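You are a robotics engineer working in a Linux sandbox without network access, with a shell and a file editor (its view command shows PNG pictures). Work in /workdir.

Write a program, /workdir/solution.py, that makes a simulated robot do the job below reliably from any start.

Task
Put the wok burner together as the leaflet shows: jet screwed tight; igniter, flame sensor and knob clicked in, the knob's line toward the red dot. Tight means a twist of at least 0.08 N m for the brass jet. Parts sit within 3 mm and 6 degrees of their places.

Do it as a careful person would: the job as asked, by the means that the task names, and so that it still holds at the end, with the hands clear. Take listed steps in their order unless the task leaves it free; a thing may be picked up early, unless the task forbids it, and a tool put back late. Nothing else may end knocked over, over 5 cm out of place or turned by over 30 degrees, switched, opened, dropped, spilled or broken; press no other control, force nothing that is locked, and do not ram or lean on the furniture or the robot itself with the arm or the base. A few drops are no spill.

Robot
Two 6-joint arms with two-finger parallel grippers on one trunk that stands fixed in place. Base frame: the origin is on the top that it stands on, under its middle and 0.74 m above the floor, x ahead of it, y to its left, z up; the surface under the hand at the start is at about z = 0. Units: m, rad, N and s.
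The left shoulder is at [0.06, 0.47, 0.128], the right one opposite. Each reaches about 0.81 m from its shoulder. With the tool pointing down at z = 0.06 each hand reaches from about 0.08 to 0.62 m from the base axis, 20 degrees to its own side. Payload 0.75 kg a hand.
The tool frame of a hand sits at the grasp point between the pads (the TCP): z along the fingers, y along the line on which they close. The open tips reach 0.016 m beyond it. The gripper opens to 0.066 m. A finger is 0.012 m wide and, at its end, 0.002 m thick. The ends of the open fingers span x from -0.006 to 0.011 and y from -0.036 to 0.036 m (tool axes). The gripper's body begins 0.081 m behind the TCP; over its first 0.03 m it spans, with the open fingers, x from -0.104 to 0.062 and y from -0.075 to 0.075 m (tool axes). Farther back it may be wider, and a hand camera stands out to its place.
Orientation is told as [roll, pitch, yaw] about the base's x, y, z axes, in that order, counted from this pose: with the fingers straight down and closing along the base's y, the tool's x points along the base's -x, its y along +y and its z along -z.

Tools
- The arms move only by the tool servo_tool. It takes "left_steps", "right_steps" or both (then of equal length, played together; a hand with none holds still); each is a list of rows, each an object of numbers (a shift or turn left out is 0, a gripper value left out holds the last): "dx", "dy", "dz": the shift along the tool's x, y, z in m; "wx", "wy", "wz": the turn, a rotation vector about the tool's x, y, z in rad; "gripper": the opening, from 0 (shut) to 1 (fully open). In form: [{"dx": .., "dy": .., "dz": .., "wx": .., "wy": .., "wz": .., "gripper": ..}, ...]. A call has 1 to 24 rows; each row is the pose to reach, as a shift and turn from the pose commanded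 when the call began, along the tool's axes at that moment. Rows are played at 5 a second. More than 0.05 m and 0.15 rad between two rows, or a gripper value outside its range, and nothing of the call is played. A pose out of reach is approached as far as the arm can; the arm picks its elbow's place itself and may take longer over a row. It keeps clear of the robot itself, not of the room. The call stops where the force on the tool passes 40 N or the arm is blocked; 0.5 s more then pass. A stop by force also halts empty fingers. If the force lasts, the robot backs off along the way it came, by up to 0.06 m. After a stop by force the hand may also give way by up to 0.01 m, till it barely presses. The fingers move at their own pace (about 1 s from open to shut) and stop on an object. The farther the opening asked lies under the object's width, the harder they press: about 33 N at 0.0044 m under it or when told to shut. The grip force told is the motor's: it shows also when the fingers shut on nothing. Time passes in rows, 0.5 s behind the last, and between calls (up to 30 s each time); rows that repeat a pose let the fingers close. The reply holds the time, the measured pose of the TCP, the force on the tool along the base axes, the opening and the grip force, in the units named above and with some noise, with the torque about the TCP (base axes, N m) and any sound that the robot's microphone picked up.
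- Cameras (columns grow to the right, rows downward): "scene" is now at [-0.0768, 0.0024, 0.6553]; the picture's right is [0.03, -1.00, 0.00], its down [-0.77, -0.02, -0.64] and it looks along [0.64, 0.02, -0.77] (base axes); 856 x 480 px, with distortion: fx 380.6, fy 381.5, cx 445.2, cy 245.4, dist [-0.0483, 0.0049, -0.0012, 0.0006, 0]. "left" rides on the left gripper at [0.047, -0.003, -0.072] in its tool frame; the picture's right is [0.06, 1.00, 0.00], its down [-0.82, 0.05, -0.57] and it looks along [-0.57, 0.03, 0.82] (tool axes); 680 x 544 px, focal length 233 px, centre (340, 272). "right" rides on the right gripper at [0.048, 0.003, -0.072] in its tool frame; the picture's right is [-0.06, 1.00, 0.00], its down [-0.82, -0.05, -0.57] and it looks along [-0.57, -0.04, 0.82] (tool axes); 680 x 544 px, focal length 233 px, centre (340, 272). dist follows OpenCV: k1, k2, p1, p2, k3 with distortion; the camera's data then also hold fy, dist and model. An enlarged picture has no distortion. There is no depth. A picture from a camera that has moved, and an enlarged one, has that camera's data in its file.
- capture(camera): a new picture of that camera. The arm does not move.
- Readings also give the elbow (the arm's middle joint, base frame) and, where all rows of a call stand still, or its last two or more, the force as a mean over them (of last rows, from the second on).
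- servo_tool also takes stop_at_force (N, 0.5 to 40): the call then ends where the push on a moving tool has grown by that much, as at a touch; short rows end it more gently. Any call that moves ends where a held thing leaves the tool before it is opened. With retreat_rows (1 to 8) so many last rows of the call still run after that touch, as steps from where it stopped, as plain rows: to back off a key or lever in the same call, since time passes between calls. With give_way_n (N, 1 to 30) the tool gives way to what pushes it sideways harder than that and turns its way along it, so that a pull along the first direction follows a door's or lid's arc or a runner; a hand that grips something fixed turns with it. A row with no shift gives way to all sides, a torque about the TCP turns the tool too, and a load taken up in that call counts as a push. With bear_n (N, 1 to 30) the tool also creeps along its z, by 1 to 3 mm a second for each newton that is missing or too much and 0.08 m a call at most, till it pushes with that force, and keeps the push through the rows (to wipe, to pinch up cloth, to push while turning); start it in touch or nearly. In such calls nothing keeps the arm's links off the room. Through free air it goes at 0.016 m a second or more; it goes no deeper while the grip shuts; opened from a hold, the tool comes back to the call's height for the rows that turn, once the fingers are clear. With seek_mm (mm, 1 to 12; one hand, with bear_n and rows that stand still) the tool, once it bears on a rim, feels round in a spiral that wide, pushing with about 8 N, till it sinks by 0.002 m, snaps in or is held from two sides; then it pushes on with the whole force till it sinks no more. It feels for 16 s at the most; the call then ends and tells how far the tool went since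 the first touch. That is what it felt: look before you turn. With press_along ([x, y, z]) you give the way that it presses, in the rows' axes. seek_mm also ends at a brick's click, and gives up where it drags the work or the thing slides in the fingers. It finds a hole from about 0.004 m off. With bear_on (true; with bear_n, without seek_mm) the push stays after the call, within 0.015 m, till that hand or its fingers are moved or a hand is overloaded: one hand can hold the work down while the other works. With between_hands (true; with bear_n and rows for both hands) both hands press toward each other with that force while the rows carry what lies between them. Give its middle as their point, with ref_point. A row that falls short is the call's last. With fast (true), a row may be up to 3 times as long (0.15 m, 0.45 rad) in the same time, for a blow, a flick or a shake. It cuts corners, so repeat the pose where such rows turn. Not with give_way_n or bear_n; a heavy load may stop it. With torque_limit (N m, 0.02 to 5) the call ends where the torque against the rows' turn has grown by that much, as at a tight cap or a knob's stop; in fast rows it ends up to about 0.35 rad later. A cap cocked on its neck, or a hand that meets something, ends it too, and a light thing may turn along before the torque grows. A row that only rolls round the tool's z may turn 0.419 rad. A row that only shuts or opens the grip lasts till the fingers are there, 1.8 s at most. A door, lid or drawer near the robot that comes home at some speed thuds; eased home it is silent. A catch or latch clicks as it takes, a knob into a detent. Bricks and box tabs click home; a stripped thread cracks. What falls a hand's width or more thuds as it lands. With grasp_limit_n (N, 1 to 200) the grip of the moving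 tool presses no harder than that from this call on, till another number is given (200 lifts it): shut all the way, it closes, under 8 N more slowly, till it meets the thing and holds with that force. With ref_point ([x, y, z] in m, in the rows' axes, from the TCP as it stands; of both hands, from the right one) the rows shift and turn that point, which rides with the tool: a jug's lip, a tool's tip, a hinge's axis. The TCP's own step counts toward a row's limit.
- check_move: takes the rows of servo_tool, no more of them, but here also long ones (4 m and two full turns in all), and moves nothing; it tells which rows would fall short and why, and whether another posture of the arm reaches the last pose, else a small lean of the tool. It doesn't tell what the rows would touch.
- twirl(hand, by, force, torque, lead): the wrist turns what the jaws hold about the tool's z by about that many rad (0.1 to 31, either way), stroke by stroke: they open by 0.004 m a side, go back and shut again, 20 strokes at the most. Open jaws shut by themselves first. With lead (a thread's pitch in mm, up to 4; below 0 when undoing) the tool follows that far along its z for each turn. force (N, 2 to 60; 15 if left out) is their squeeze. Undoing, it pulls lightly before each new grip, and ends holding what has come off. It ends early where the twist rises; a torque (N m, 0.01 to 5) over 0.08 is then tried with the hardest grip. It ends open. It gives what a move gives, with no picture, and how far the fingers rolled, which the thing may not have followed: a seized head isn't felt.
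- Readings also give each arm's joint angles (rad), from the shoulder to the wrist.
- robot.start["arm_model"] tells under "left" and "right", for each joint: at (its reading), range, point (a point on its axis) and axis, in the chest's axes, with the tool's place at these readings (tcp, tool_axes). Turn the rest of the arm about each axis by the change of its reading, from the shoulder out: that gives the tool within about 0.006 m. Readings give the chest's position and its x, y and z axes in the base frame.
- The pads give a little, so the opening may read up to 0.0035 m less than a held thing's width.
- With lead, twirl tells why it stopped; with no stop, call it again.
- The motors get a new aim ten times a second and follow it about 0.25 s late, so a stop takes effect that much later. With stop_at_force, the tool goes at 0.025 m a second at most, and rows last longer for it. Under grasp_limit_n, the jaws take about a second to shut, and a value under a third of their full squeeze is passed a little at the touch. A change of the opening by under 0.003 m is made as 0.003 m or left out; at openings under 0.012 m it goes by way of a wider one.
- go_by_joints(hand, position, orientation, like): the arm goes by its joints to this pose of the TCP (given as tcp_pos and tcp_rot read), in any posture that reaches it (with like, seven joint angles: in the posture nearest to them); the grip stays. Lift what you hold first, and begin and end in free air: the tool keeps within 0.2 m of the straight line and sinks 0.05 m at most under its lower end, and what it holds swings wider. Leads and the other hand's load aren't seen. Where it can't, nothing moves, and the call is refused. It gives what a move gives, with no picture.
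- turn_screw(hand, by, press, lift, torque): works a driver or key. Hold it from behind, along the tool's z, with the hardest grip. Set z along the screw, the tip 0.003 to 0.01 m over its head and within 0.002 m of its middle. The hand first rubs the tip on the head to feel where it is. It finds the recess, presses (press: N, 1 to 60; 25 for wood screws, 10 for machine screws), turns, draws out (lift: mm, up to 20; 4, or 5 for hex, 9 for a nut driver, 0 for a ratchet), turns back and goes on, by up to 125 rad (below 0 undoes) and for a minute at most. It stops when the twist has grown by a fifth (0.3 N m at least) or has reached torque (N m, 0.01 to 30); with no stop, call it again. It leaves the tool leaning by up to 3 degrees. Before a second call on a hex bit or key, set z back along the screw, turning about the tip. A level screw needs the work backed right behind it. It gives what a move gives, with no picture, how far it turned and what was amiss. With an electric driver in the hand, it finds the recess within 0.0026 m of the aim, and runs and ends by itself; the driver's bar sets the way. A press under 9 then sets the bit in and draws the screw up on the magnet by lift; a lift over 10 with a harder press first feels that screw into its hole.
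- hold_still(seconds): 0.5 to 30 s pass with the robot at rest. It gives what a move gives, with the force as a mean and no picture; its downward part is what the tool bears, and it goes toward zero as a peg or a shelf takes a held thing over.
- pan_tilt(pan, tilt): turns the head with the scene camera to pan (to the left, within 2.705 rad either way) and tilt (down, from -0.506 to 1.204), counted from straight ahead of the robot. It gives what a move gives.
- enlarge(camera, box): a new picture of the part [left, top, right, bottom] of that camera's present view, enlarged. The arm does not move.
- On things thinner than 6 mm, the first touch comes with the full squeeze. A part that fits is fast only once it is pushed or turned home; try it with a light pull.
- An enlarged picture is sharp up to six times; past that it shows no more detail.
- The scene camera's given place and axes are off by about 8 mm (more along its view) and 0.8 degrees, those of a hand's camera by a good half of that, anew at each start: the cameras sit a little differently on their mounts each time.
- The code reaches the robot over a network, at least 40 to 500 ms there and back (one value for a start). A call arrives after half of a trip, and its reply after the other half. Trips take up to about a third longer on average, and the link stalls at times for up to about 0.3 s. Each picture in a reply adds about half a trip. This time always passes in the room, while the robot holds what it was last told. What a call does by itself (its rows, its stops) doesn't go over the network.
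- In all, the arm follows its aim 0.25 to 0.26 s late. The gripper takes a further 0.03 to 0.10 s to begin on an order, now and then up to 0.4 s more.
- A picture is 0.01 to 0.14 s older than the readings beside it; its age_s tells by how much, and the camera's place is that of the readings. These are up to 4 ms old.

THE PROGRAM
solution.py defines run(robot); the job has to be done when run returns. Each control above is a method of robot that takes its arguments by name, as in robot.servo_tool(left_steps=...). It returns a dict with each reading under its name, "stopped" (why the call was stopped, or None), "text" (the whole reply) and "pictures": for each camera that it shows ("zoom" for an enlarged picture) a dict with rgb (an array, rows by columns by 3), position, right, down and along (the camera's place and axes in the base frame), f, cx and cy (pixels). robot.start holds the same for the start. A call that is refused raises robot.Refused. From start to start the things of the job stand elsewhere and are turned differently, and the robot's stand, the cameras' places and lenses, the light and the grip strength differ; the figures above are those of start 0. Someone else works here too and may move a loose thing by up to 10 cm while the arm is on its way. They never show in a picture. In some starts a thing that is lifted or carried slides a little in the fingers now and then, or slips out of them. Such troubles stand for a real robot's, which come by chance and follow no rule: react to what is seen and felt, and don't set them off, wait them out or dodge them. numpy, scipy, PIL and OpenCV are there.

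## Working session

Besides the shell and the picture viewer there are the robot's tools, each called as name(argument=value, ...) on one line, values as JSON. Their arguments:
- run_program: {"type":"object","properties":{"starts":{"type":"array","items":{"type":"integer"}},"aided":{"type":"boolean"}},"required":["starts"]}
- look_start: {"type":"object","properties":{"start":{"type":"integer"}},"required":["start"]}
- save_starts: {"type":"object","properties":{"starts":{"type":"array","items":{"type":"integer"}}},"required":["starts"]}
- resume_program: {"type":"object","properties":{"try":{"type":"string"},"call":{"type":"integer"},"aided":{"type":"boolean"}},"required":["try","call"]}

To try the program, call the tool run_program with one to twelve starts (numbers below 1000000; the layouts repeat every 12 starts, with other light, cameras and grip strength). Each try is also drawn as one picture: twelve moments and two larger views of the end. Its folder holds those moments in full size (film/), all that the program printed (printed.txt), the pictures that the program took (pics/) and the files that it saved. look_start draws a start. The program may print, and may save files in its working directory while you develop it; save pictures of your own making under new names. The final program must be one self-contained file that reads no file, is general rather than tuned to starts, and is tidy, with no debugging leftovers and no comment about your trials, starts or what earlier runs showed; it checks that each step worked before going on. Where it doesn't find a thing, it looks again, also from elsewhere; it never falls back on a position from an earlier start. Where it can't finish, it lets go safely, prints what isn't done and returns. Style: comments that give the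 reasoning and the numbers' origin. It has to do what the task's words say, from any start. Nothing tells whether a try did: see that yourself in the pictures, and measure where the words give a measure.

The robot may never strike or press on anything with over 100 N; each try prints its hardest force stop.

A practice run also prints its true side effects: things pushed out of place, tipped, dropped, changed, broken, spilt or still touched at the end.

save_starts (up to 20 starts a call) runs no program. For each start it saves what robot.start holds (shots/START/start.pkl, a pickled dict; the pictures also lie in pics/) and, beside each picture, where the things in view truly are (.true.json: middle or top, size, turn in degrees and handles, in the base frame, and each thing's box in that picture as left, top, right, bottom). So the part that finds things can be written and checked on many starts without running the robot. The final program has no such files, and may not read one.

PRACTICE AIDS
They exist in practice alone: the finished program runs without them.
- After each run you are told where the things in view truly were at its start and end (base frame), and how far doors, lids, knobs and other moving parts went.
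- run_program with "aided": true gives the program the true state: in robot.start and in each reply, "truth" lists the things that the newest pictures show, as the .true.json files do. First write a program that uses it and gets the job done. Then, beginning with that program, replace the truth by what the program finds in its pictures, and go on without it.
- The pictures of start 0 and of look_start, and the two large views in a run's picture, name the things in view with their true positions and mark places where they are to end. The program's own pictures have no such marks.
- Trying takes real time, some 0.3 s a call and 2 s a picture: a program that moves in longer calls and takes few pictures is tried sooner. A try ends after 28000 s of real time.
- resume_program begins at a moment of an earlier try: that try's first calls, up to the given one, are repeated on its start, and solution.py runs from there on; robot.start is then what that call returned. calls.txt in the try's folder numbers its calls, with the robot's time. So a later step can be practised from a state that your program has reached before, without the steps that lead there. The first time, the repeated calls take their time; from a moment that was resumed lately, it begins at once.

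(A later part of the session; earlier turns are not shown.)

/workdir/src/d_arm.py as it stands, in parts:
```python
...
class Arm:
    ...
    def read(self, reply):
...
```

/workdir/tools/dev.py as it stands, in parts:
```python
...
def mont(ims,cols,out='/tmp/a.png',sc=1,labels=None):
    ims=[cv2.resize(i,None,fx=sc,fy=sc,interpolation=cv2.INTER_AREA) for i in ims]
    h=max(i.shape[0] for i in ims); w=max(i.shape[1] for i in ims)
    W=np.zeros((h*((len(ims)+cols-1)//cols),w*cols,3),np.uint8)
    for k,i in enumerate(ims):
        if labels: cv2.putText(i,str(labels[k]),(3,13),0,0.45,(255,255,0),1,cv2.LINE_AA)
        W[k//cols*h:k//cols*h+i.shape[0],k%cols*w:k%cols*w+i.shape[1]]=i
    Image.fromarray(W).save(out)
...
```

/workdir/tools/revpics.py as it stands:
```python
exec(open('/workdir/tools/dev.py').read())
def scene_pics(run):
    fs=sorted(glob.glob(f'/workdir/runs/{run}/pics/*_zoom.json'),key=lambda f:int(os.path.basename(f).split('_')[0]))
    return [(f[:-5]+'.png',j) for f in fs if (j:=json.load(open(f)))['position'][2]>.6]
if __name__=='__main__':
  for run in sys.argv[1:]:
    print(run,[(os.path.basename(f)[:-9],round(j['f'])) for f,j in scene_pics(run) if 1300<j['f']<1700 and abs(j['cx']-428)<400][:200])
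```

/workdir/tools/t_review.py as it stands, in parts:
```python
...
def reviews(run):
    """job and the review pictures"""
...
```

```bash
cd /workdir && ls && cat tools/sol_220.py && diff -r src bak/src_053; cat tools/build.sh
```

```text
bak
pics
runs
shots
solution.py
src
start0
tools
exec(open('/workdir/tools/dev.py').read()); exec(open('/workdir/tools/hooks.py').read())
def run(robot):
    D.robot=L=Logged(robot); now=robot.start; L.start=pickle.load(open('/workdir/shots/220/start.pkl','rb'))
    D.out=open('out.txt','w'); D.rec=open('rec.pkl','wb'); D.base=np.array([.389,.0185,.048]); D.job=job=Job(L); D.maxtrouble=12
    print([(t['name'],t['centre'],t['yaw'],t['tilt']) for t in robot.capture(camera='scene')['truth'] if kind_of(t['name']) in('head','cover','ring')])
    for a in job.arms: a.read(now); a.aim=a.q; a.jump(a.solve(job.parking(a))); a.parked=True
    e=job.eyes; e.head=camera_pose(e.lens.shoot(None)); first=[View(pic('/workdir/runs/053_start220/pics/%03d_zoom.png'%k),e.head) for k in range(3,9)]
    fb=e.find_burner; e.find_burner=lambda v:fb(first); ov=e.overview; e.overview=lambda:None; ov(); e.overview=ov; e.find_burner=fb
    b=job.bench=e.bench; job.planner=Planner(b,job.arms,e.head[:3,3])
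    for p in b.parts: p.seat=b.free(p,p.seats)[0]; p.T=p.seat.T; p.sure=p.fast=True
    tr=job.travel; job.travel=lambda a,H:tr(a,shifted(H,.05*Z))
    for a in job.arms: job.calibrate(a)
    job.travel=tr; job.stand_back(); e.review()
    try: job.assemble()
    except (Stop,Lost) as x: say('END',x)
    D.maxtrouble=999; job.retire()
diff -r src/e_find.py bak/src_053/e_find.py
409,415d408
<     def caged(self, part, seat):
<         """Whether the part is close to a seat over which a pan support's arm reaches."""
<         skin = carry(seat.T, part.skin)
<         return length((part.T - seat.T)[:2, 3]) < 20 * MM and any(
<             isinstance(other, Support) and np.isfinite(other.cut(skin, 0 * skin + Z)).any()
<             for other in self.things(part))
< 
diff -r src/h_work.py bak/src_053/h_work.py
163,167c163
<         if self.bench.caged(part, seat):    # it can be neither lifted away nor turned, only slid
<             goal = inverse(seat.body.T) @ matched(part, seat.T, part.T)
<             leg = leg._replace(goal=Place(seat.body, goal))
<         else:
<             leg.arm.feel(shifted(leg.arm.pose, (self.bench.rim(part, part.T) + ABOVE) * Z), 8 * MM)
---
>         leg.arm.feel(shifted(leg.arm.pose, (self.bench.rim(part, part.T) + ABOVE) * Z), 8 * MM)
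198,199c194
<         if not self.bench.caged(part, leg.goal):
<             self.travel(arm, self.hand_over(leg, rim + ABOVE))
---
>         self.travel(arm, self.hand_over(leg, rim + ABOVE))
#!/bin/bash
cd /workdir; python3 - <<'P'
import glob
parts=[open('src/_head.txt').read().strip()+'\n'+open('src/a_geom.py').read().strip()]+[open(f).read().strip() for f in sorted(glob.glob('src/[b-z]_*.py'))]
open('solution.py','w').write('\n\n\n'.join(parts)+'\n')
P
```

```bash
cd /workdir && sed -i 's/range(3,9)/range(6,12)/' tools/sol_220.py && cp tools/sol_220.py solution.py && ls runs/053_start220/pics | head -16 && cat src/h_work.py
```

```text
000_left.json
000_left.png
000_right.json
000_right.png
000_scene.json
000_scene.png
005_scene.json
005_scene.png
006_zoom.json
006_zoom.png
007_zoom.json
007_zoom.png
008_zoom.json
008_zoom.png
009_zoom.json
009_zoom.png


# ----------------------------------------------------------------------------- the job

STROKE = 2.6        # the wrist turns this far to both sides of its middle, rad
TIGHT = 0.08        # N m, from the task


class Job:
    def __init__(self, robot):
        self.robot, self.arms = robot, [Arm(robot, name) for name in ("left", "right")]
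        self.eyes, self.bench, self.planner = Eyes(robot, self.arms), None, None

    # -- getting about

    @staticmethod
    def parking(arm):
        """High before its own shoulder, an arm is clear of the work and of the head's view,
        and its camera faces the middle of the table."""
        return pose(arm.chain.shoulder + (0.23, -arm.side * 0.07, 0.21),
                    tool_axes(-arm.side * 75 * DEG, 36 * DEG))

    def park(self, arm):
        if not arm.parked:
            # It has to get away, however tight the way. Open fingers free the camera's view.
            arm.follow(self.planner.route(arm, self.parking(arm), arm.gap, -99), OPEN, -3)
            arm.parked = True

    def stand_back(self):
        for arm in self.arms:
            with contextlib.suppress(Trouble):
                self.park(arm)

    def travel(self, arm, T, gap=None):
        """One arm works at a time, so they cannot meet."""
        for other in self.arms:
            if other is not arm:
                self.park(other)
        arm.parked = False
        arm.follow(self.planner.route(arm, T, gap or arm.gap), gap)

    def prepare(self):
        for arm in self.arms:
            arm.jump(arm.solve(self.parking(arm)))
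            arm.parked = True
        self.look_around()
        self.planner = Planner(self.bench, self.arms, self.eyes.head[:3, 3])
        for arm in self.arms:
            self.calibrate(arm)

    def calibrate(self, arm):
        """Looks at the burner from postures that differ in every joint, the first ones high
        enough for an arm that is some 30 mm from where it reads."""
        found = 0
        for k, (spot, yaw, lean) in enumerate((
                ((-0.03, 0.06, 0.13), -45, 23), ((-0.04, 0.24, 0.13), -75, 54),
                ((-0.2, 0.14, 0.08), -20, 25), ((-0.09, 0.08, 0.07), 20, 0),
                ((-0.09, 0.08, 0.07), -80, 0))):
            H = pose(self.bench.burner[:3, 3] + np.multiply(spot, (1, arm.side, 1)),
                     tool_axes(arm.side * yaw * DEG, lean * DEG))
            self.travel(arm, H)
            arm.step(arm.q + (-1) ** k * 2 * RUN_UP * [1, 1, -1, 1, 1, 1])      # shows the friction
            view = arm.view()
            if k == 0:
                self.eyes.find_fingers(arm, [view, arm.lens.frame])
                view.T = arm.pose @ arm.eye
                self.eyes.balance(arm.lens, view)
            found += self.eyes.find_hand(arm, [view])
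        if found < 3:
            raise Trouble(f"the {arm.name} camera does not show the burner")

    def look_around(self, patches=6):
        """Someone may have moved things since the last look."""
        for arm in self.arms:
            self.park(arm)
        views = self.eyes.overview()
        self.bench = self.eyes.bench
        self.eyes.survey([part for part in self.bench.parts if part.seat is None], views,
                         self.eyes.head_view, patches)

    def peer_at(self, points, part):
        arm, H = self.planner.lookout(points, part)
        self.travel(arm, H, OPEN)
        return arm

    def seek(self, part):
        """Looks with the head, then with the hands behind what hides things from it. A guess
        gets a close look from a safe height before a hand goes near it."""
        table = [(x, side * y, BOARD) for x, y in ((150, 330), (0, 60), (-170, 250), (0, 480))
                 for side in (-1, 1)]
        if part.T is not None and not part.sure:
            part.T = shifted(part.T, -self.bench.drop(part, part.T) * Z)
        for tried, spot in enumerate([None] * 4 + table + [None] * 2):
            try:
                if spot is None:
                    self.look_around(6 + 3 * tried)
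                else:
                    middle = carry(self.bench.burner, np.array(spot) * MM + 0.08 * Z)
                    arm = self.peer_at(around(middle, MM), part)
                    self.eyes.survey([part], [arm.view()], arm.view)
                if part.T is not None and not part.sure:
                    arm = self.peer_at(carry(part.T, sample(part.skin, 30)), part)
                    self.eyes.inspect(arm, part, 4 * MM)
                    if self.bench.on_burner(part.centre):
                        self.eyes.measure(arm, part, MM, 2 * DEG)
                if part.T is not None:
                    return
            except Trouble as trouble:
                print(f"{trouble}; looking on")
                if not part.sure:
                    self.eyes.refute(part)
                self.recover()
        raise Lost(f"the {part.name} is nowhere to be seen")

    # -- handling a part

    def take(self, part, seat, shunned):
        """Picks the part up, and tells where it is to go next."""
        for arm in self.arms:
            # How near its foot the robot lets a hand go depends on the present opening.
            if arm.foot.distance(part.centre[None], 0.1)[0] < 0.1:
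                arm.jaws(grips(part)[0].width + max(ROOMS))
        for _ in range(3):
            leg = self.planner.leg(part, seat, shunned)
            arm, G, part.T = leg.arm, leg.pinch.G, leg.start
            shunned.append(part.T @ G)
            self.travel(arm, part.T @ G @ pose(-BACK * Z), leg.grip.gaps[0])
            self.eyes.inspect(arm, part, 3.5 * MM)
            shift, angle = misfit(part, part.T, leg.start)
            if shift < 8 * MM and angle < 8 * DEG:
                break
            shunned.pop()
        else:
            raise Trouble(f"the {part.name} seems to lie differently at each look")
        arm.move(part.T @ G @ pose(-18 * MM * Z))
        if arm.touches:
            raise Trouble(f"the {arm.name} hand meets something on its way to the {part.name}")
        before = part.T
        self.eyes.inspect(arm, part, 1.2 * MM)
        shift, angle = misfit(part, part.T, before)
        if shift > 6 * MM or angle > 12 * DEG:
            raise Trouble(f"the {part.name} lies differently from close by")
        H = part.T @ G
        arm.move(H)
        within = np.array([1, 1, 0]) * (0.6 * MM + (arm.gap - leg.pinch.width) / 8) + 1.2 * MM * Z
        if length((arm.pose - H)[:3, 3] / within) > 1 and not arm.touches:
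            arm.approach(H, -12 * MM * H[:3, 2], within, 2)
        if length((arm.pose - H)[:3, 3]) > 4.5 * MM:
            raise Trouble(f"the {arm.name} fingers do not get around the {part.name}")
        arm.jaws(0)
        if not leg.grip.width - 5 * MM < arm.gap < leg.pinch.width + 2.5 * MM:
            raise Trouble(f"the fingers shut to {arm.gap / MM:.0f} mm on the {part.name}")
        # Shutting centres the part between the fingers; along them it stays as it lay.
        G = leg.grip.G @ inverse(H) @ arm.pose
        G[:3, 3] -= G[:3, 1] * (G[:3, 1] @ (G - leg.grip.G)[:3, 3])
        arm.part, arm.grip = part, leg.grip._replace(G=G)
        return leg

    def bring(self, part, seat, shunned):
        """Carries the part one leg of its way. If it won't go there, it is put back."""
        leg = self.take(part, seat, shunned)
        origin = self.bench.place_of(part)
        if self.bench.caged(part, seat):    # it can be neither lifted away nor turned, only slid
            goal = inverse(seat.body.T) @ matched(part, seat.T, part.T)
            leg = leg._replace(goal=Place(seat.body, goal))
        else:
            leg.arm.feel(shifted(leg.arm.pose, (self.bench.rim(part, part.T) + ABOVE) * Z), 8 * MM)
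        for _ in range(3):
            try:
                self.put(part, leg)
                shunned.pop()
                return
            except Trouble as trouble:
                if leg.arm.part is None:
                    raise
                print(f"{trouble}; trying again")
        self.put(part, leg._replace(goal=origin, grip=leg.grip._replace(gaps=leg.grip.gaps[::-1])))

    @staticmethod
    def hand_over(leg, height):
        """The hand's pose that has the part, as it sits in the fingers now, above its goal."""
        arm, goal = leg.arm, leg.goal.T
        if not arm.part.folds:
            R = (goal @ leg.grip.G @ inverse(arm.grip.G))[:3, :3]
            goal = pose(goal[:3, 3], turn_onto(R[:, 2], goal[:3, 2]) @ R)
        # At the end of its reach the hand has to lean, which must not move the part's foot.
        H = shifted(goal @ arm.grip.G, height * Z)
        return shifted(H, ((H - arm.pose_at(arm.solve(H))) @ inverse(arm.grip.G))[:3, 3])

    def overlap(self, part, leg):
        """How far short of its goal the part stops because the hand touches down first."""
        hand = carry(self.hand_over(leg, part.fall), hand_cloud(round(leg.arm.gap / MM)))
        return max(-distances([self.bench.tops, *self.bench.obstacles(part)], hand).min(), 0)

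    def put(self, part, leg):
        arm = leg.arm
        rim = self.bench.rim(part, leg.goal.T)
        if not self.bench.caged(part, leg.goal):
            self.travel(arm, self.hand_over(leg, rim + ABOVE))
        taken_askew = leg.pinch.width != leg.grip.width
        self.eyes.measure(arm, part, 1.5 * MM, (12 if taken_askew else 3) * DEG)
        if self.overlap(part, leg) > 3 * MM:
            raise Trouble(f"the {part.name} has shifted too far in the fingers")
        arm.clicked = False
        if rim:
            self.insert(part, leg)
        else:
            arm.move(self.hand_over(leg, 4 * MM))
            arm.feel(self.hand_over(leg, -0.5 * MM))
        self.let_go(arm, leg.grip.gaps[1])
        part.fast = arm.clicked and part.fastening == "click"
        self.eyes.measure(arm, part, MM, 2 * DEG)

    @staticmethod
    def is_in(part, seat, slack):
        """Whether the part is in its seat, or at most slack above it. The bounds are two
        thirds of the task's 3 mm and 6 degrees; the rest is for the cameras' error."""
        proud = np.clip((part.T - seat.T)[2, 3], 0, slack)
        shift, angle = misfit(part, part.T, shifted(seat.T, proud * Z))
        return shift < 2 * MM and angle < 4 * DEG

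    def check(self, arm, part, seat):
        self.eyes.measure(arm, part, MM, 2 * DEG)
        if not self.is_in(part, seat, 0):
            raise Trouble(f"the {part.name} does not sit right")

    def insert(self, part, leg):
        """Lines the part up just over its seat and lowers it. The lead-ins forgive less than
        1 mm. After a miss the aim spirals out, starting opposite to where the hand strayed."""
        arm, aside = leg.arm, 0 * Z
        for attempt in range(5):
            for _ in range(3):
                arm.approach(shifted(self.hand_over(leg, part.depth + 3 * MM), aside), 5 * MM * Z,
                             (0.5 * MM, 0.5 * MM, 2 * MM))
                self.eyes.measure(arm, part, 0.7 * MM, 1.5 * DEG)
                if length((part.T - leg.goal.T)[:2, 3] - aside[:2]) < 0.8 * MM and (
                        misfit(part, part.T, leg.goal.T)[1] < 2 * DEG):
                    break
            arm.feel(shifted(self.hand_over(leg, -3 * MM), aside), 3 * MM)
            miss = (arm.pose @ inverse(arm.grip.G) - leg.goal.T)[:3, 3]
            if miss[2] < max(part.slack, 1.5 * MM + min(self.overlap(part, leg), 2.5 * MM)):
                return
            way = bearing(aside) + 2.4 if attempt else bearing(-miss)      # the golden angle
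            aside = heading(way) * (attempt + 1) ** 0.5 * 0.65 * MM
            arm.feel(self.hand_over(leg, part.depth + 7 * MM), 4 * MM)
            self.eyes.measure(arm, part, MM, 3 * DEG)
            if self.overlap(part, leg) > 3 * MM:
                break
        raise Trouble(f"the {part.name} does not go in")

    def let_go(self, arm, gap):
        arm.part_with()
        arm.jaws(gap)
        self.back_off(arm, -BACK * arm.pose[:3, 2])

    @staticmethod
    def back_off(arm, way):
        for share in (1, 0.6, 0.3):
            goal = shifted(arm.pose, share * way)
            if arm.reaches([goal]):
                arm.move(goal)
                return

    # -- fastening

    def stand_over(self, part, seat, height, gap):
        """Brings the nearer arm over a part, the fingertips at that height over the seat and
        the fingers as nearly straight down as its reach allows. Gives the arm, and the pose
        with the tips at the seat."""
        def hand(lean):
            return pose(seat.T[:3, 3], tool_axes(bearing(seat.T[:3, 3] - arm.chain.shoulder), lean))

        arm = min(self.arms, key=lambda arm: length(seat.T[:3, 3] - arm.chain.shoulder))
        lean = next((lean for lean in np.arange(30) * DEG
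                     if arm.reaches([shifted(hand(lean), (height + 8 * MM) * Z)])), 0)
        self.travel(arm, shifted(hand(lean), height * Z), gap)
        self.eyes.measure(arm, part, MM, 2 * DEG)
        return arm, hand(lean)

    def screw(self, part, seat):
        """Turns the jet in with the wrist alone. A full grip slips on it at 0.12 to 0.25 N m,
        which is over the twist that is asked for and spares the thread."""
        arm, H = self.stand_over(part, seat, 28 * MM, 30 * MM)
        H = H @ pose(-carry(inverse(arm.pose), arm.roll_axis()))
        arm.approach(shifted(H, 6 * MM * Z), 5 * MM * Z, (0.6 * MM, 0.6 * MM, MM))
        start = arm.rolled(arm.q, -STROKE)
        for _ in range(10):
            arm.step(start)
            arm.jaws(0, 30)
            # The reading scatters by 0.03 N m. A stop soon after a fresh grip is no chance.
            tight = arm.roll(STROKE, TIGHT + 0.03) and abs(arm.q - start)[5] < 1.2
            arm.jaws(30 * MM)
            if tight:
                break
        arm.step(arm.rolled(start, 0))
        self.back_off(arm, 30 * MM * Z)
        self.check(arm, part, seat)
        if not tight or (part.T - seat.T)[2, 3] > 0.8 * MM:
            raise Trouble(f"the {part.name} is not tight")

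    def press(self, part, seat):
        """Presses with the fingertips, as the part would slide in a grip. They stand on the
        knob's top, or on a pin's shoulder to both sides of its electrode."""
        top = part.coat[:, 2].max()
        arm, H = self.stand_over(part, seat, top + 25 * MM, 5.5 * MM)
        arm.approach(shifted(H, (top + 16 * MM) * Z), 5 * MM * Z, (0.6 * MM, 0.6 * MM, 2 * MM))
        arm.clicked, hard = False, False
        arm.feel(shifted(H, (top + MM) * Z))
        try:
            for force in range(6, 40, 4):
                if not arm.clicked:
                    arm.push(-force * Z)
        except Stopped:
            hard = force > 20       # at the robot's limit of 40 N, friction included
        arm.push(0 * Z)
        self.back_off(arm, 30 * MM * Z)
        self.check(arm, part, seat)
        # Without a click it has to be down already: a loose pin stands 1.2 mm proud.
        if not (arm.clicked or (hard and (part.T - seat.T)[2, 3] < 0.6 * MM)):
            raise Trouble(f"the {part.name} does not click")

    def recover(self):
        """Frees the hands. What is still held is lowered onto whatever lies under it."""
        for arm in self.arms:
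            if arm.part:
                drop = self.bench.drop(arm.part, arm.pose @ inverse(arm.grip.G))
                with contextlib.suppress(Trouble):
                    arm.feel(shifted(arm.pose, -drop * Z), 5 * MM)
            with contextlib.suppress(Trouble):
                if arm.part:
                    self.let_go(arm, arm.grip.gaps[1])
                elif not arm.parked:
                    arm.jaws(arm.gap + 5 * MM)
                    self.back_off(arm, -20 * MM * arm.pose[:3, 2])

    def install(self, part):
        seat, shunned = self.bench.free(part, part.seats)[0], []
        for attempt in range(12):
            try:
                if attempt == 0 or not part.sure:
                    self.seek(part)
                if not self.is_in(part, seat, part.slack):
                    self.bring(part, seat, shunned)
                    continue
                if part.fastening and not part.fast:
                    {"thread": self.screw, "click": self.press}[part.fastening](part, seat)
                part.seat, part.fast = seat, True
                return
            except Trouble as trouble:
                print(f"{trouble}; trying again")
                self.recover()
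                part.sure = part.sure and self.is_in(part, seat, part.slack)
        raise Lost(f"the {part.name} is still not in its seat")

    def assemble(self):
        """Goes through the leaflet. Most parts just rest on each other, so after each step the
        earlier ones are looked at again. Of parts that are alike, one that resists waits till
        the others are out of its way."""
        rounds = collections.Counter()
        while left := [part for part in self.bench.parts if part.seat is None]:
            part = min((part for part in left if part.name == left[0].name), key=rounds.__getitem__)
            rounds[part] += 1
            if rounds[part] > 3:
                raise Lost(f"the {part.name} could not be fitted")
            try:
                self.install(part)
            except Lost as loss:
                print(f"{loss}; coming back to it")
                self.eyes.refuted.clear()
            self.stand_back()
            self.eyes.review()

    def work(self):
        self.prepare()
        self.assemble()

    def retire(self):
        """Leaves the hands empty and clear of the work."""
        if self.planner:
            self.recover()
            self.stand_back()
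```

```bash
cd /workdir && cat src/z_run.py; wc -l src/*; grep -n "def review" -A70 src/g_see.py
```

```text
def run(robot):
    job = Job(robot)
    try:
        job.work()
        print("The wok burner is put together.")
    except Exception as reason:     # whatever the cause, no hand may be left holding or pressing
        job.retire()
        parts = job.bench.parts if job.bench else kit()
        print(f"Stopped: {reason}. Not done: "
              + ", ".join(part.name for part in parts if part.seat is None))
     7 src/_head.txt
   305 src/a_geom.py
   240 src/b_vision.py
   202 src/c_shapes.py
   444 src/d_arm.py
   500 src/e_find.py
   268 src/f_plan.py
   285 src/g_see.py
   381 src/h_work.py
    12 src/z_run.py
  2644 total
114:    def review(self):
115-        """Unseats the parts that the head no longer sees in their seats. Of one that is mostly
116-        hidden by now, it can tell nothing."""
117-        view = self.head_view(around(self.bench.burner[:3, 3] + 30 * MM * Z, 0.12))
118-        self.track_burner([view])
119-        for part in self.bench.parts:
120-            if part.seat is not None:
121-                blockers = self.bench.solids(part) + self.limbs()
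122-                there = Fit([view], [part], blockers, part.centre, spread(0.5 * MM, 0.7 * DEG),
123-                            0.7 * MM, search=False)
124-                other = Sighting([view], part, part.T, blockers, 3 * MM, 4 * DEG)
125-                if there.count > 80 and there.support < max(FAINT, other.support - 0.2):
126-                    print(f"the {part.name} has left its seat")
127-                    part.T, part.seat, part.sure, part.fast = other.T, None, False, False
128-
129-    def refute(self, part):
130-        if part.T is not None:
131-            self.refuted[part].append(part.centre)
132-        part.T, part.sure = None, False
133-
134-    def is_refuted(self, part, T):
135-        return any(length(carry(T, part.middle) - spot) < 15 * MM for spot in self.refuted[part])
136-
137-    def lies_at(self, views, part, T, hiders, unseen=True):
138-        """Whether the views show the part in that pose; unseen where they can't tell."""
139-        centre, blockers = carry(T, part.middle), self.bench.solids(part) + hiders
140-        views = [view for view in views if view.shows(centre)]
141-        fit = Fit(views, [part.at(T)], blockers, centre, spread(3 * MM, 3 * DEG))
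142-        if fit.count < 25:
143-            return unseen
144-        return credible(fit.support, paint_match(views, part.at(fit.M @ T), blockers))
145-
146-    def find_fingers(self, arm, views):
147-        """The camera sits some mm off its given place; the open fingers in its pictures
148-        tell where."""
149-        views = [copy.copy(view) for view in views]
150-        for grain, search in ((2.5 * MM, True), (0.7 * MM, False)):
151-            for view in views:
152-                view.T = arm.eye
153-            ends, roots = (Body(finger_pair(sections, OPEN / MM), np.eye(4), MM)
154-                           for sections in (FINGER_END, FINGER_ROOT))
155-            fit = Fit(views, [ends], [roots], arm.eye[:3, 3], spread(5 * MM, 0.5 * DEG),
156-                      grain, search)
157-            if fit.support < SURE:
158-                raise Trouble(f"the {arm.name} camera does not show its fingers")
159-            arm.eye = inverse(fit.M) @ arm.eye
160-
161-    def fit_landmarks(self, views, pivot, doubt, others=()):
162-        """Fits the burner's fittings together with the parts that are seated on it."""
163-        bench = self.bench
164-        marks = [bench.fittings, *others] + [part for part in bench.parts if part.seat is not None]
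165-        blockers = self.limbs() + [thing for thing in bench.things() if thing not in marks]
166-        grain = float(np.clip(length(doubt[:3]) / 2, MM, 4 * MM))
167-        return Fit(views, marks, blockers, pivot, doubt, grain)
168-
169-    def track_burner(self, views):
170-        """Follows the burner, which creeps by a mm or two under the work; tells if it could."""
171-        burner = self.bench.burner
172-        fit = self.fit_landmarks(views, burner[:3, 3],
173-                                 spread((1.5 * MM, 1.5 * MM, 0.01 * MM), 0.002 * DEG, 0.5 * DEG))
174-        seen = fit.support > 0.45 and fit.count > 60
175-        if seen:
176-            self.bench.move_burner(fit.M @ burner)
177-        return seen
178-
179-    def find_hand(self, arm, views, others=()):
180-        """Corrects the arm's model by the landmarks as its camera sees them."""
181-        here = arm.pose
182-        fit = self.fit_landmarks(views, here[:3, 3], arm.doubt(), others)
183-        if fit.support < 0.4 or fit.count < 60:
184-            return False
```

resume_program(try="053_start220", call=1062, aided=true)

```text
start 220: the program ran to its end; ended at 1076 s after 98 calls; force stops 0; side effects: none; picture: runs/055_start220/film.png
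truly, at the start (base frame, m): grey mixing tube middle [0.252, 0.313, 0.016], turned 97.0 degrees; grey burner head middle [0.473, 0.225, 0.015], turned -97.0 degrees; large brass flame ring middle [0.59, 0.39, 0.008], turned 46.0 degrees; black cover ring middle [0.355, 0.432, 0.009], turned -103.0 degrees; small brass crown middle [0.3, -0.42, 0.007], turned 40.0 degrees; black centre disc middle [0.309, -0.259, 0.01], turned -97.0 degrees; black pan support arm middle [0.449, -0.18, 0.042], turned -7.0 degrees; black pan support arm middle [0.442, -0.24, 0.042], turned -7.0 degrees; black pan support arm middle [0.435, -0.3, 0.042], turned -7.0 degrees; black pan support arm middle [0.427, -0.359, 0.042], turned -7.0 degrees; green bezel middle [0.303, -0.349, 0.014], turned -97.0 degrees; brass jet middle [0.264, -0.214, 0.012], turned -154.0 degrees; white igniter middle [0.208, -0.139, 0.009], turned -3.0 degrees; copper flame sensor middle [0.186, -0.249, 0.009], turned 55.0 degrees; black control knob middle [0.139, -0.349, 0.002], turned 35.0 degrees; steel burner base middle [0.377, 0.02, 0.035], turned -97.0 degrees
truly, at the end (base frame, m): grey mixing tube middle [0.389, 0.018, 0.061], turned 175.0 degrees; grey burner head middle [0.389, 0.019, 0.079], turned -52.0 degrees; large brass flame ring middle [0.389, 0.019, 0.087], turned 70.0 degrees; black cover ring middle [0.389, 0.019, 0.093], turned -129.0 degrees; small brass crown middle [0.388, 0.019, 0.089], turned 179.0 degrees; black centre disc middle [0.388, 0.019, 0.098], turned -43.0 degrees; black pan support arm middle [0.324, -0.033, 0.087], turned -142.0 degrees; black pan support arm middle [0.441, -0.047, 0.087], turned -52.0 degrees; black pan support arm middle [0.455, 0.07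, 0.087], turned 38.0 degrees; black pan support arm middle [0.338, 0.084, 0.087], turned 128.0 degrees; green bezel middle [0.275, 0.033, 0.051], turned -85.0 degrees; white igniter middle [0.398, 0.087, 0.071], turned -110.0 degrees; copper flame sensor middle [0.381, -0.05, 0.071], turned -90.0 degrees; black control knob middle [0.275, 0.032, 0.065], turned -97.0 degrees
[('grey burner head', [0.389, 0.019, 0.079], -52.0, 0), ('large brass flame ring', [0.388, 0.019, 0.087], 70.0, 0), ('black cover ring', [0.374, 0.015, 0.099], -128.0, 7)]
the cover ring has left its seat
```

```bash
cd /workdir; cat runs/053_start220/printed.txt; sed -n '1,3p;1030,1075p' runs/053_start220/calls.txt | cut -c1-220
```

```text
the mixing tube has slipped out of the left hand; trying again
the cover ring has left its seat
the right hand does not reach [ 0.357 -0.024  0.11 ]; trying again
the right hand does not reach [ 0.357 -0.024  0.122]; trying again
the right hand does not reach [ 0.357 -0.024  0.122]; trying again
the right hand does not reach [ 0.371 -0.032  0.123]; trying again
the right fingers do not get around the cover ring; trying again
the cover ring is not to be seen at the left hand; trying again
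the cover ring has shifted too far in the fingers; trying again
the cover ring has slipped out of the left hand; trying again
the right hand meets something on its way to the cover ring; trying again
the right hand meets something on its way to the cover ring; trying again
the right hand meets something on its way to the cover ring; trying again
the right hand meets something on its way to the cover ring; trying again
the right hand meets something on its way to the cover ring; trying again
the right hand meets something on its way to the cover ring; trying again
the right hand meets something on its way to the cover ring; trying again
the right hand meets something on its way to the cover ring; trying again
the right hand meets something on its way to the cover ring; trying again
the cover ring is still not in its seat; coming back to it
the right hand meets something on its way to the cover ring; trying again
the right hand meets something on its way to the cover ring; trying again
the right hand meets something on its way to the cover ring; trying again
the right hand meets something on its way to the cover ring; trying again
the right hand meets something on its way to the cover ring; trying again
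the right hand meets something on its way to the cover ring; trying again
the right hand meets something on its way to the cover ring; trying again
the right hand meets something on its way to the cover ring; trying again
the right hand meets something on its way to the cover ring; trying again
the right hand meets something on its way to the cover ring; trying again
the right hand meets something on its way to the cover ring; trying again
the right hand meets something on its way to the cover ring; trying again
the cover ring is still not in its seat; coming back to it
Stopped: the cover ring could not be fitted. Not done: cover ring
1 2.4 s go_by_joints
2 4.9 s go_by_joints
3 6.0 s pan_tilt
1030 943.5 s capture
1031 943.6 s enlarge
1032 943.7 s enlarge
1033 944.0 s enlarge
1034 947.0 s servo_tool
1035 948.3 s servo_tool
1036 949.2 s go_by_joints
1037 950.3 s hold_still
1038 950.3 s capture
1039 950.4 s enlarge
1040 950.5 s enlarge
1041 950.9 s enlarge
1042 956.4 s servo_tool
1043 960.0 s servo_tool
1044 960.0 s capture
1045 960.1 s enlarge
1046 960.2 s enlarge
1047 960.5 s enlarge
1048 962.1 s go_by_joints
1049 963.1 s hold_still
1050 963.9 s go_by_joints
1051 964.9 s hold_still
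1052 967.3 s servo_tool
1053 968.5 s servo_tool
1054 969.6 s servo_tool
1055 970.7 s servo_tool
1056 971.6 s go_by_joints
1057 972.6 s hold_still
1058 972.7 s capture
1059 972.8 s enlarge
1060 972.9 s enlarge
1061 973.2 s enlarge
1062 977.3 s servo_tool
1063 977.3 s enlarge
1064 978.5 s enlarge
1065 978.5 s enlarge
1066 978.6 s enlarge
1067 978.7 s enlarge
1068 978.8 s enlarge
1069 978.9 s enlarge
1070 982.8 s servo_tool
1071 982.8 s enlarge
1072 983.1 s capture
1073 983.2 s enlarge
1074 983.3 s enlarge
1075 983.8 s enlarge
```

```bash
cd /workdir && sed -n '960,1030p' runs/053_start220/calls.txt | tr '\n' ';' | cut -c1-3000; echo; ls runs/053_start220/pics | grep png | wc -l; ls runs/053_start220/pics | grep png | tr '\n' ' ' | cut -c1-100; cat tools/seq.py; cat tools/t_review.py; ls runs/053_start220/film | head -30
```

```text
960 891.1 s check_move;961 891.2 s check_move;962 891.3 s check_move;963 891.4 s check_move;964 891.6 s check_move;965 891.8 s check_move;966 892.0 s check_move;967 892.2 s check_move;968 892.3 s check_move;969 892.4 s check_move;970 892.4 s check_move;971 892.6 s check_move;972 892.7 s check_move;973 893.0 s check_move;974 893.1 s check_move;975 893.1 s check_move;976 893.2 s check_move;977 893.3 s check_move;978 893.3 s check_move;979 895.0 s check_move;980 895.1 s check_move;981 895.1 s check_move;982 895.2 s check_move;983 895.3 s check_move;984 895.4 s check_move;985 895.4 s check_move;986 901.4 s servo_tool;987 901.4 s enlarge;988 902.8 s go_by_joints;989 903.8 s hold_still;990 903.8 s enlarge;991 905.2 s go_by_joints;992 906.2 s hold_still;993 907.6 s servo_tool;994 908.8 s servo_tool;995 912.1 s servo_tool;996 912.2 s capture;997 912.2 s enlarge;998 912.3 s enlarge;999 913.4 s go_by_joints;1000 914.5 s hold_still;1001 915.8 s servo_tool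;1002 917.1 s servo_tool;1003 918.0 s go_by_joints;1004 919.1 s hold_still;1005 919.1 s capture;1006 919.2 s enlarge;1007 919.3 s enlarge;1008 924.4 s servo_tool;1009 924.5 s enlarge;1010 925.8 s go_by_joints;1011 926.9 s hold_still;1012 926.9 s enlarge;1013 928.2 s go_by_joints;1014 929.2 s hold_still;1015 930.6 s servo_tool;1016 931.7 s servo_tool;1017 934.7 s servo_tool;1018 934.8 s capture;1019 934.9 s enlarge;1020 934.9 s enlarge;1021 935.3 s enlarge;1022 936.9 s go_by_joints;1023 938.0 s hold_still;1024 938.7 s go_by_joints;1025 939.8 s hold_still;1026 940.6 s go_by_joints;1027 941.6 s hold_still;1028 942.4 s go_by_joints;1029 943.5 s hold_still;1030 943.5 s capture;

779
000_left.png 000_right.png 000_scene.png 005_scene.png 006_zoom.png 007_zoom.png 008_zoom.png 009_zo
# usage: seq.py run from to [scale] [cols] [s|h|a]
exec(open('/workdir/tools/dev.py').read())
run,a,b=sys.argv[1],int(sys.argv[2]),int(sys.argv[3]); sc=float(sys.argv[4]) if len(sys.argv)>4 else .35; cols=int(sys.argv[5]) if len(sys.argv)>5 else 5; kind=sys.argv[6] if len(sys.argv)>6 else 's'
fs=sorted((int(os.path.basename(f).split('_')[0]),f) for f in glob.glob(f'/workdir/runs/{run}/pics/*.png'))
fs=[(n,f) for n,f in fs if a<=n<=b and (kind=='a' or (z:=json.load(open(f[:-4]+'.json'))['position'][2])>.6 and kind=='s' or z<.3 and kind=='h' and 'zoom' not in f)]
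mont([pic(f)['rgb'] for _,f in fs],cols,sc=sc,labels=[n for n,_ in fs]); print(len(fs))
__name__='x'; exec(open('/workdir/tools/revpics.py').read())
START=pickle.load(open('/workdir/shots/0/start.pkl','rb'))
class Pics:
    def __init__(s,run):
        s.d=f'/workdir/runs/{run}/pics/'; s.start=dict(START,pictures={c:pic(s.d+f'000_{c}.png') for c in('scene','left','right')}); s.queue=[f for f,_ in scene_pics(run)]
    def pan_tilt(s,**k): pass
    def capture(s,camera): return {'pictures':{'scene':pic(sorted(glob.glob(s.d+'00[1-9]_scene.png'))[-1])}}
    def enlarge(s,**k): return {'pictures':{'zoom':pic(s.queue.pop(0))}}
def reviews(run):
    """job and the review pictures"""
    R=Pics(run); job=Job(R)
    if run<'052': R.queue=R.queue[:6]+[R.queue[4]]+R.queue
    for a in job.arms: a.q=a.solve(job.parking(a)); a.gap=OPEN
    job.eyes.overview(); b=job.bench=job.eyes.bench; got=[]
    R.enlarge=lambda camera,box:(got.append(box),{'pictures':{'zoom':R.start['pictures']['scene']}})[1]
    job.eyes.head_view(around(b.burner[:3,3]+30*MM*Z,.12)); del R.enlarge
    f=R.start['pictures']['scene']['f']*R.start['pictures']['scene']['rgb'].shape[1]/(got[0][2]-got[0][0]); S=scene_pics(run); out=[]
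    for k,(p,j) in enumerate(S):
        if k>12 and (k+1==len(S) or abs(S[k+1][1]['f']-S[0][1]['f'])<25 and abs(S[k+1][1]['cx']-S[0][1]['cx'])<60):
            v=View(dict(j,rgb=np.zeros((480,856,3),np.uint8)),job.eyes.head); px=v.project(around(b.burner[:3,3]+30*MM*Z,.12))[0]
            if abs(np.ptp(px[:,1])-Image.open(p).size[1])<12: out.append(p)
    return job,out
def stats(run):
    job,ps=reviews(run); b=job.bench; e=job.eyes; rows=[]
    for k,(p,new) in enumerate(zip(ps,b.parts)):
        new.seat=b.free(new,new.seats)[0]; new.T=new.seat.T
        job.robot.queue=[p]; view=e.head_view(around(b.burner[:3,3],.1)); e.track_burner([view])
        for part in b.parts[:k+1]:
            bl=b.solids(part)+e.limbs()
            there=Fit([view],[part],bl,part.centre,spread(.5*MM,.7*DEG),.7*MM,search=False); other=Sighting([view],part,part.T,bl,3*MM,4*DEG)
            rows.append((run,os.path.basename(p)[:-9],k,part.name,there.support,there.count,other.support,misfit(part,other.T,part.T),paint_match([view],part,bl)))
    return len(ps),rows
if len(sys.argv)>1:
    import multiprocessing as mp
    cv2.setNumThreads(1); runs=[os.path.basename(d) for a in sys.argv[1:] for d in sorted(glob.glob('/workdir/runs/'+a))]
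    res=[stats(r) for r in runs]; print([(r[-4:],n) for r,(n,_) in zip(runs,res)]); rows=sum((r for _,r in res),[]); pickle.dump(rows,open('/tmp/rev.pkl','wb'))
    for name in dict.fromkeys(r[3] for r in rows):
        rs=sorted((r for r in rows if r[3]==name and r[5]>80),key=lambda r:r[4]-max(.3,r[6]-.2))
        if rs: print(name,len(rs),'med %.2f'%np.median([r[4] for r in rs]),*['| %s:%s k%d %.2f/%d o%.2f p%.2f'%(r[0][9:],r[1],r[2],r[4],r[5],r[6],r[8]) for r in rs[:7]])
00_0s.png
01_39s.png
02_91s.png
03_152s.png
04_243s.png
05_376s.png
06_581s.png
07_717s.png
08_885s.png
09_1092s.png
10_1346s.png
11_1591s.png
```

```bash
cd /workdir && cat > /tmp/v.py <<'E'
import sys; sys.argv=sys.argv[:1]
exec(open('/workdir/tools/t_review.py').read())
job,ps=reviews('053_start220'); print([os.path.basename(p) for p in ps])
ims=[pic(p)['rgb'] for p in ps]; print(ims[0].shape)
h,w=ims[0].shape[:2]
sel=list(range(4,16))
mont([ims[k][int(h*.22):int(h*.68),int(w*.27):int(w*.73)] for k in sel],4,sc=1.2,labels=[os.path.basename(ps[k])[:-9] for k in sel])
E
python3 /tmp/v.py
```

```text
['190_zoom.png', '257_zoom.png', '321_zoom.png', '388_zoom.png', '435_zoom.png', '479_zoom.png', '526_zoom.png', '574_zoom.png', '621_zoom.png', '709_zoom.png', '765_zoom.png', '874_zoom.png', '929_zoom.png', '980_zoom.png', '1119_zoom.png', '1428_zoom.png', '1677_zoom.png']
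(479, 856, 3)
```

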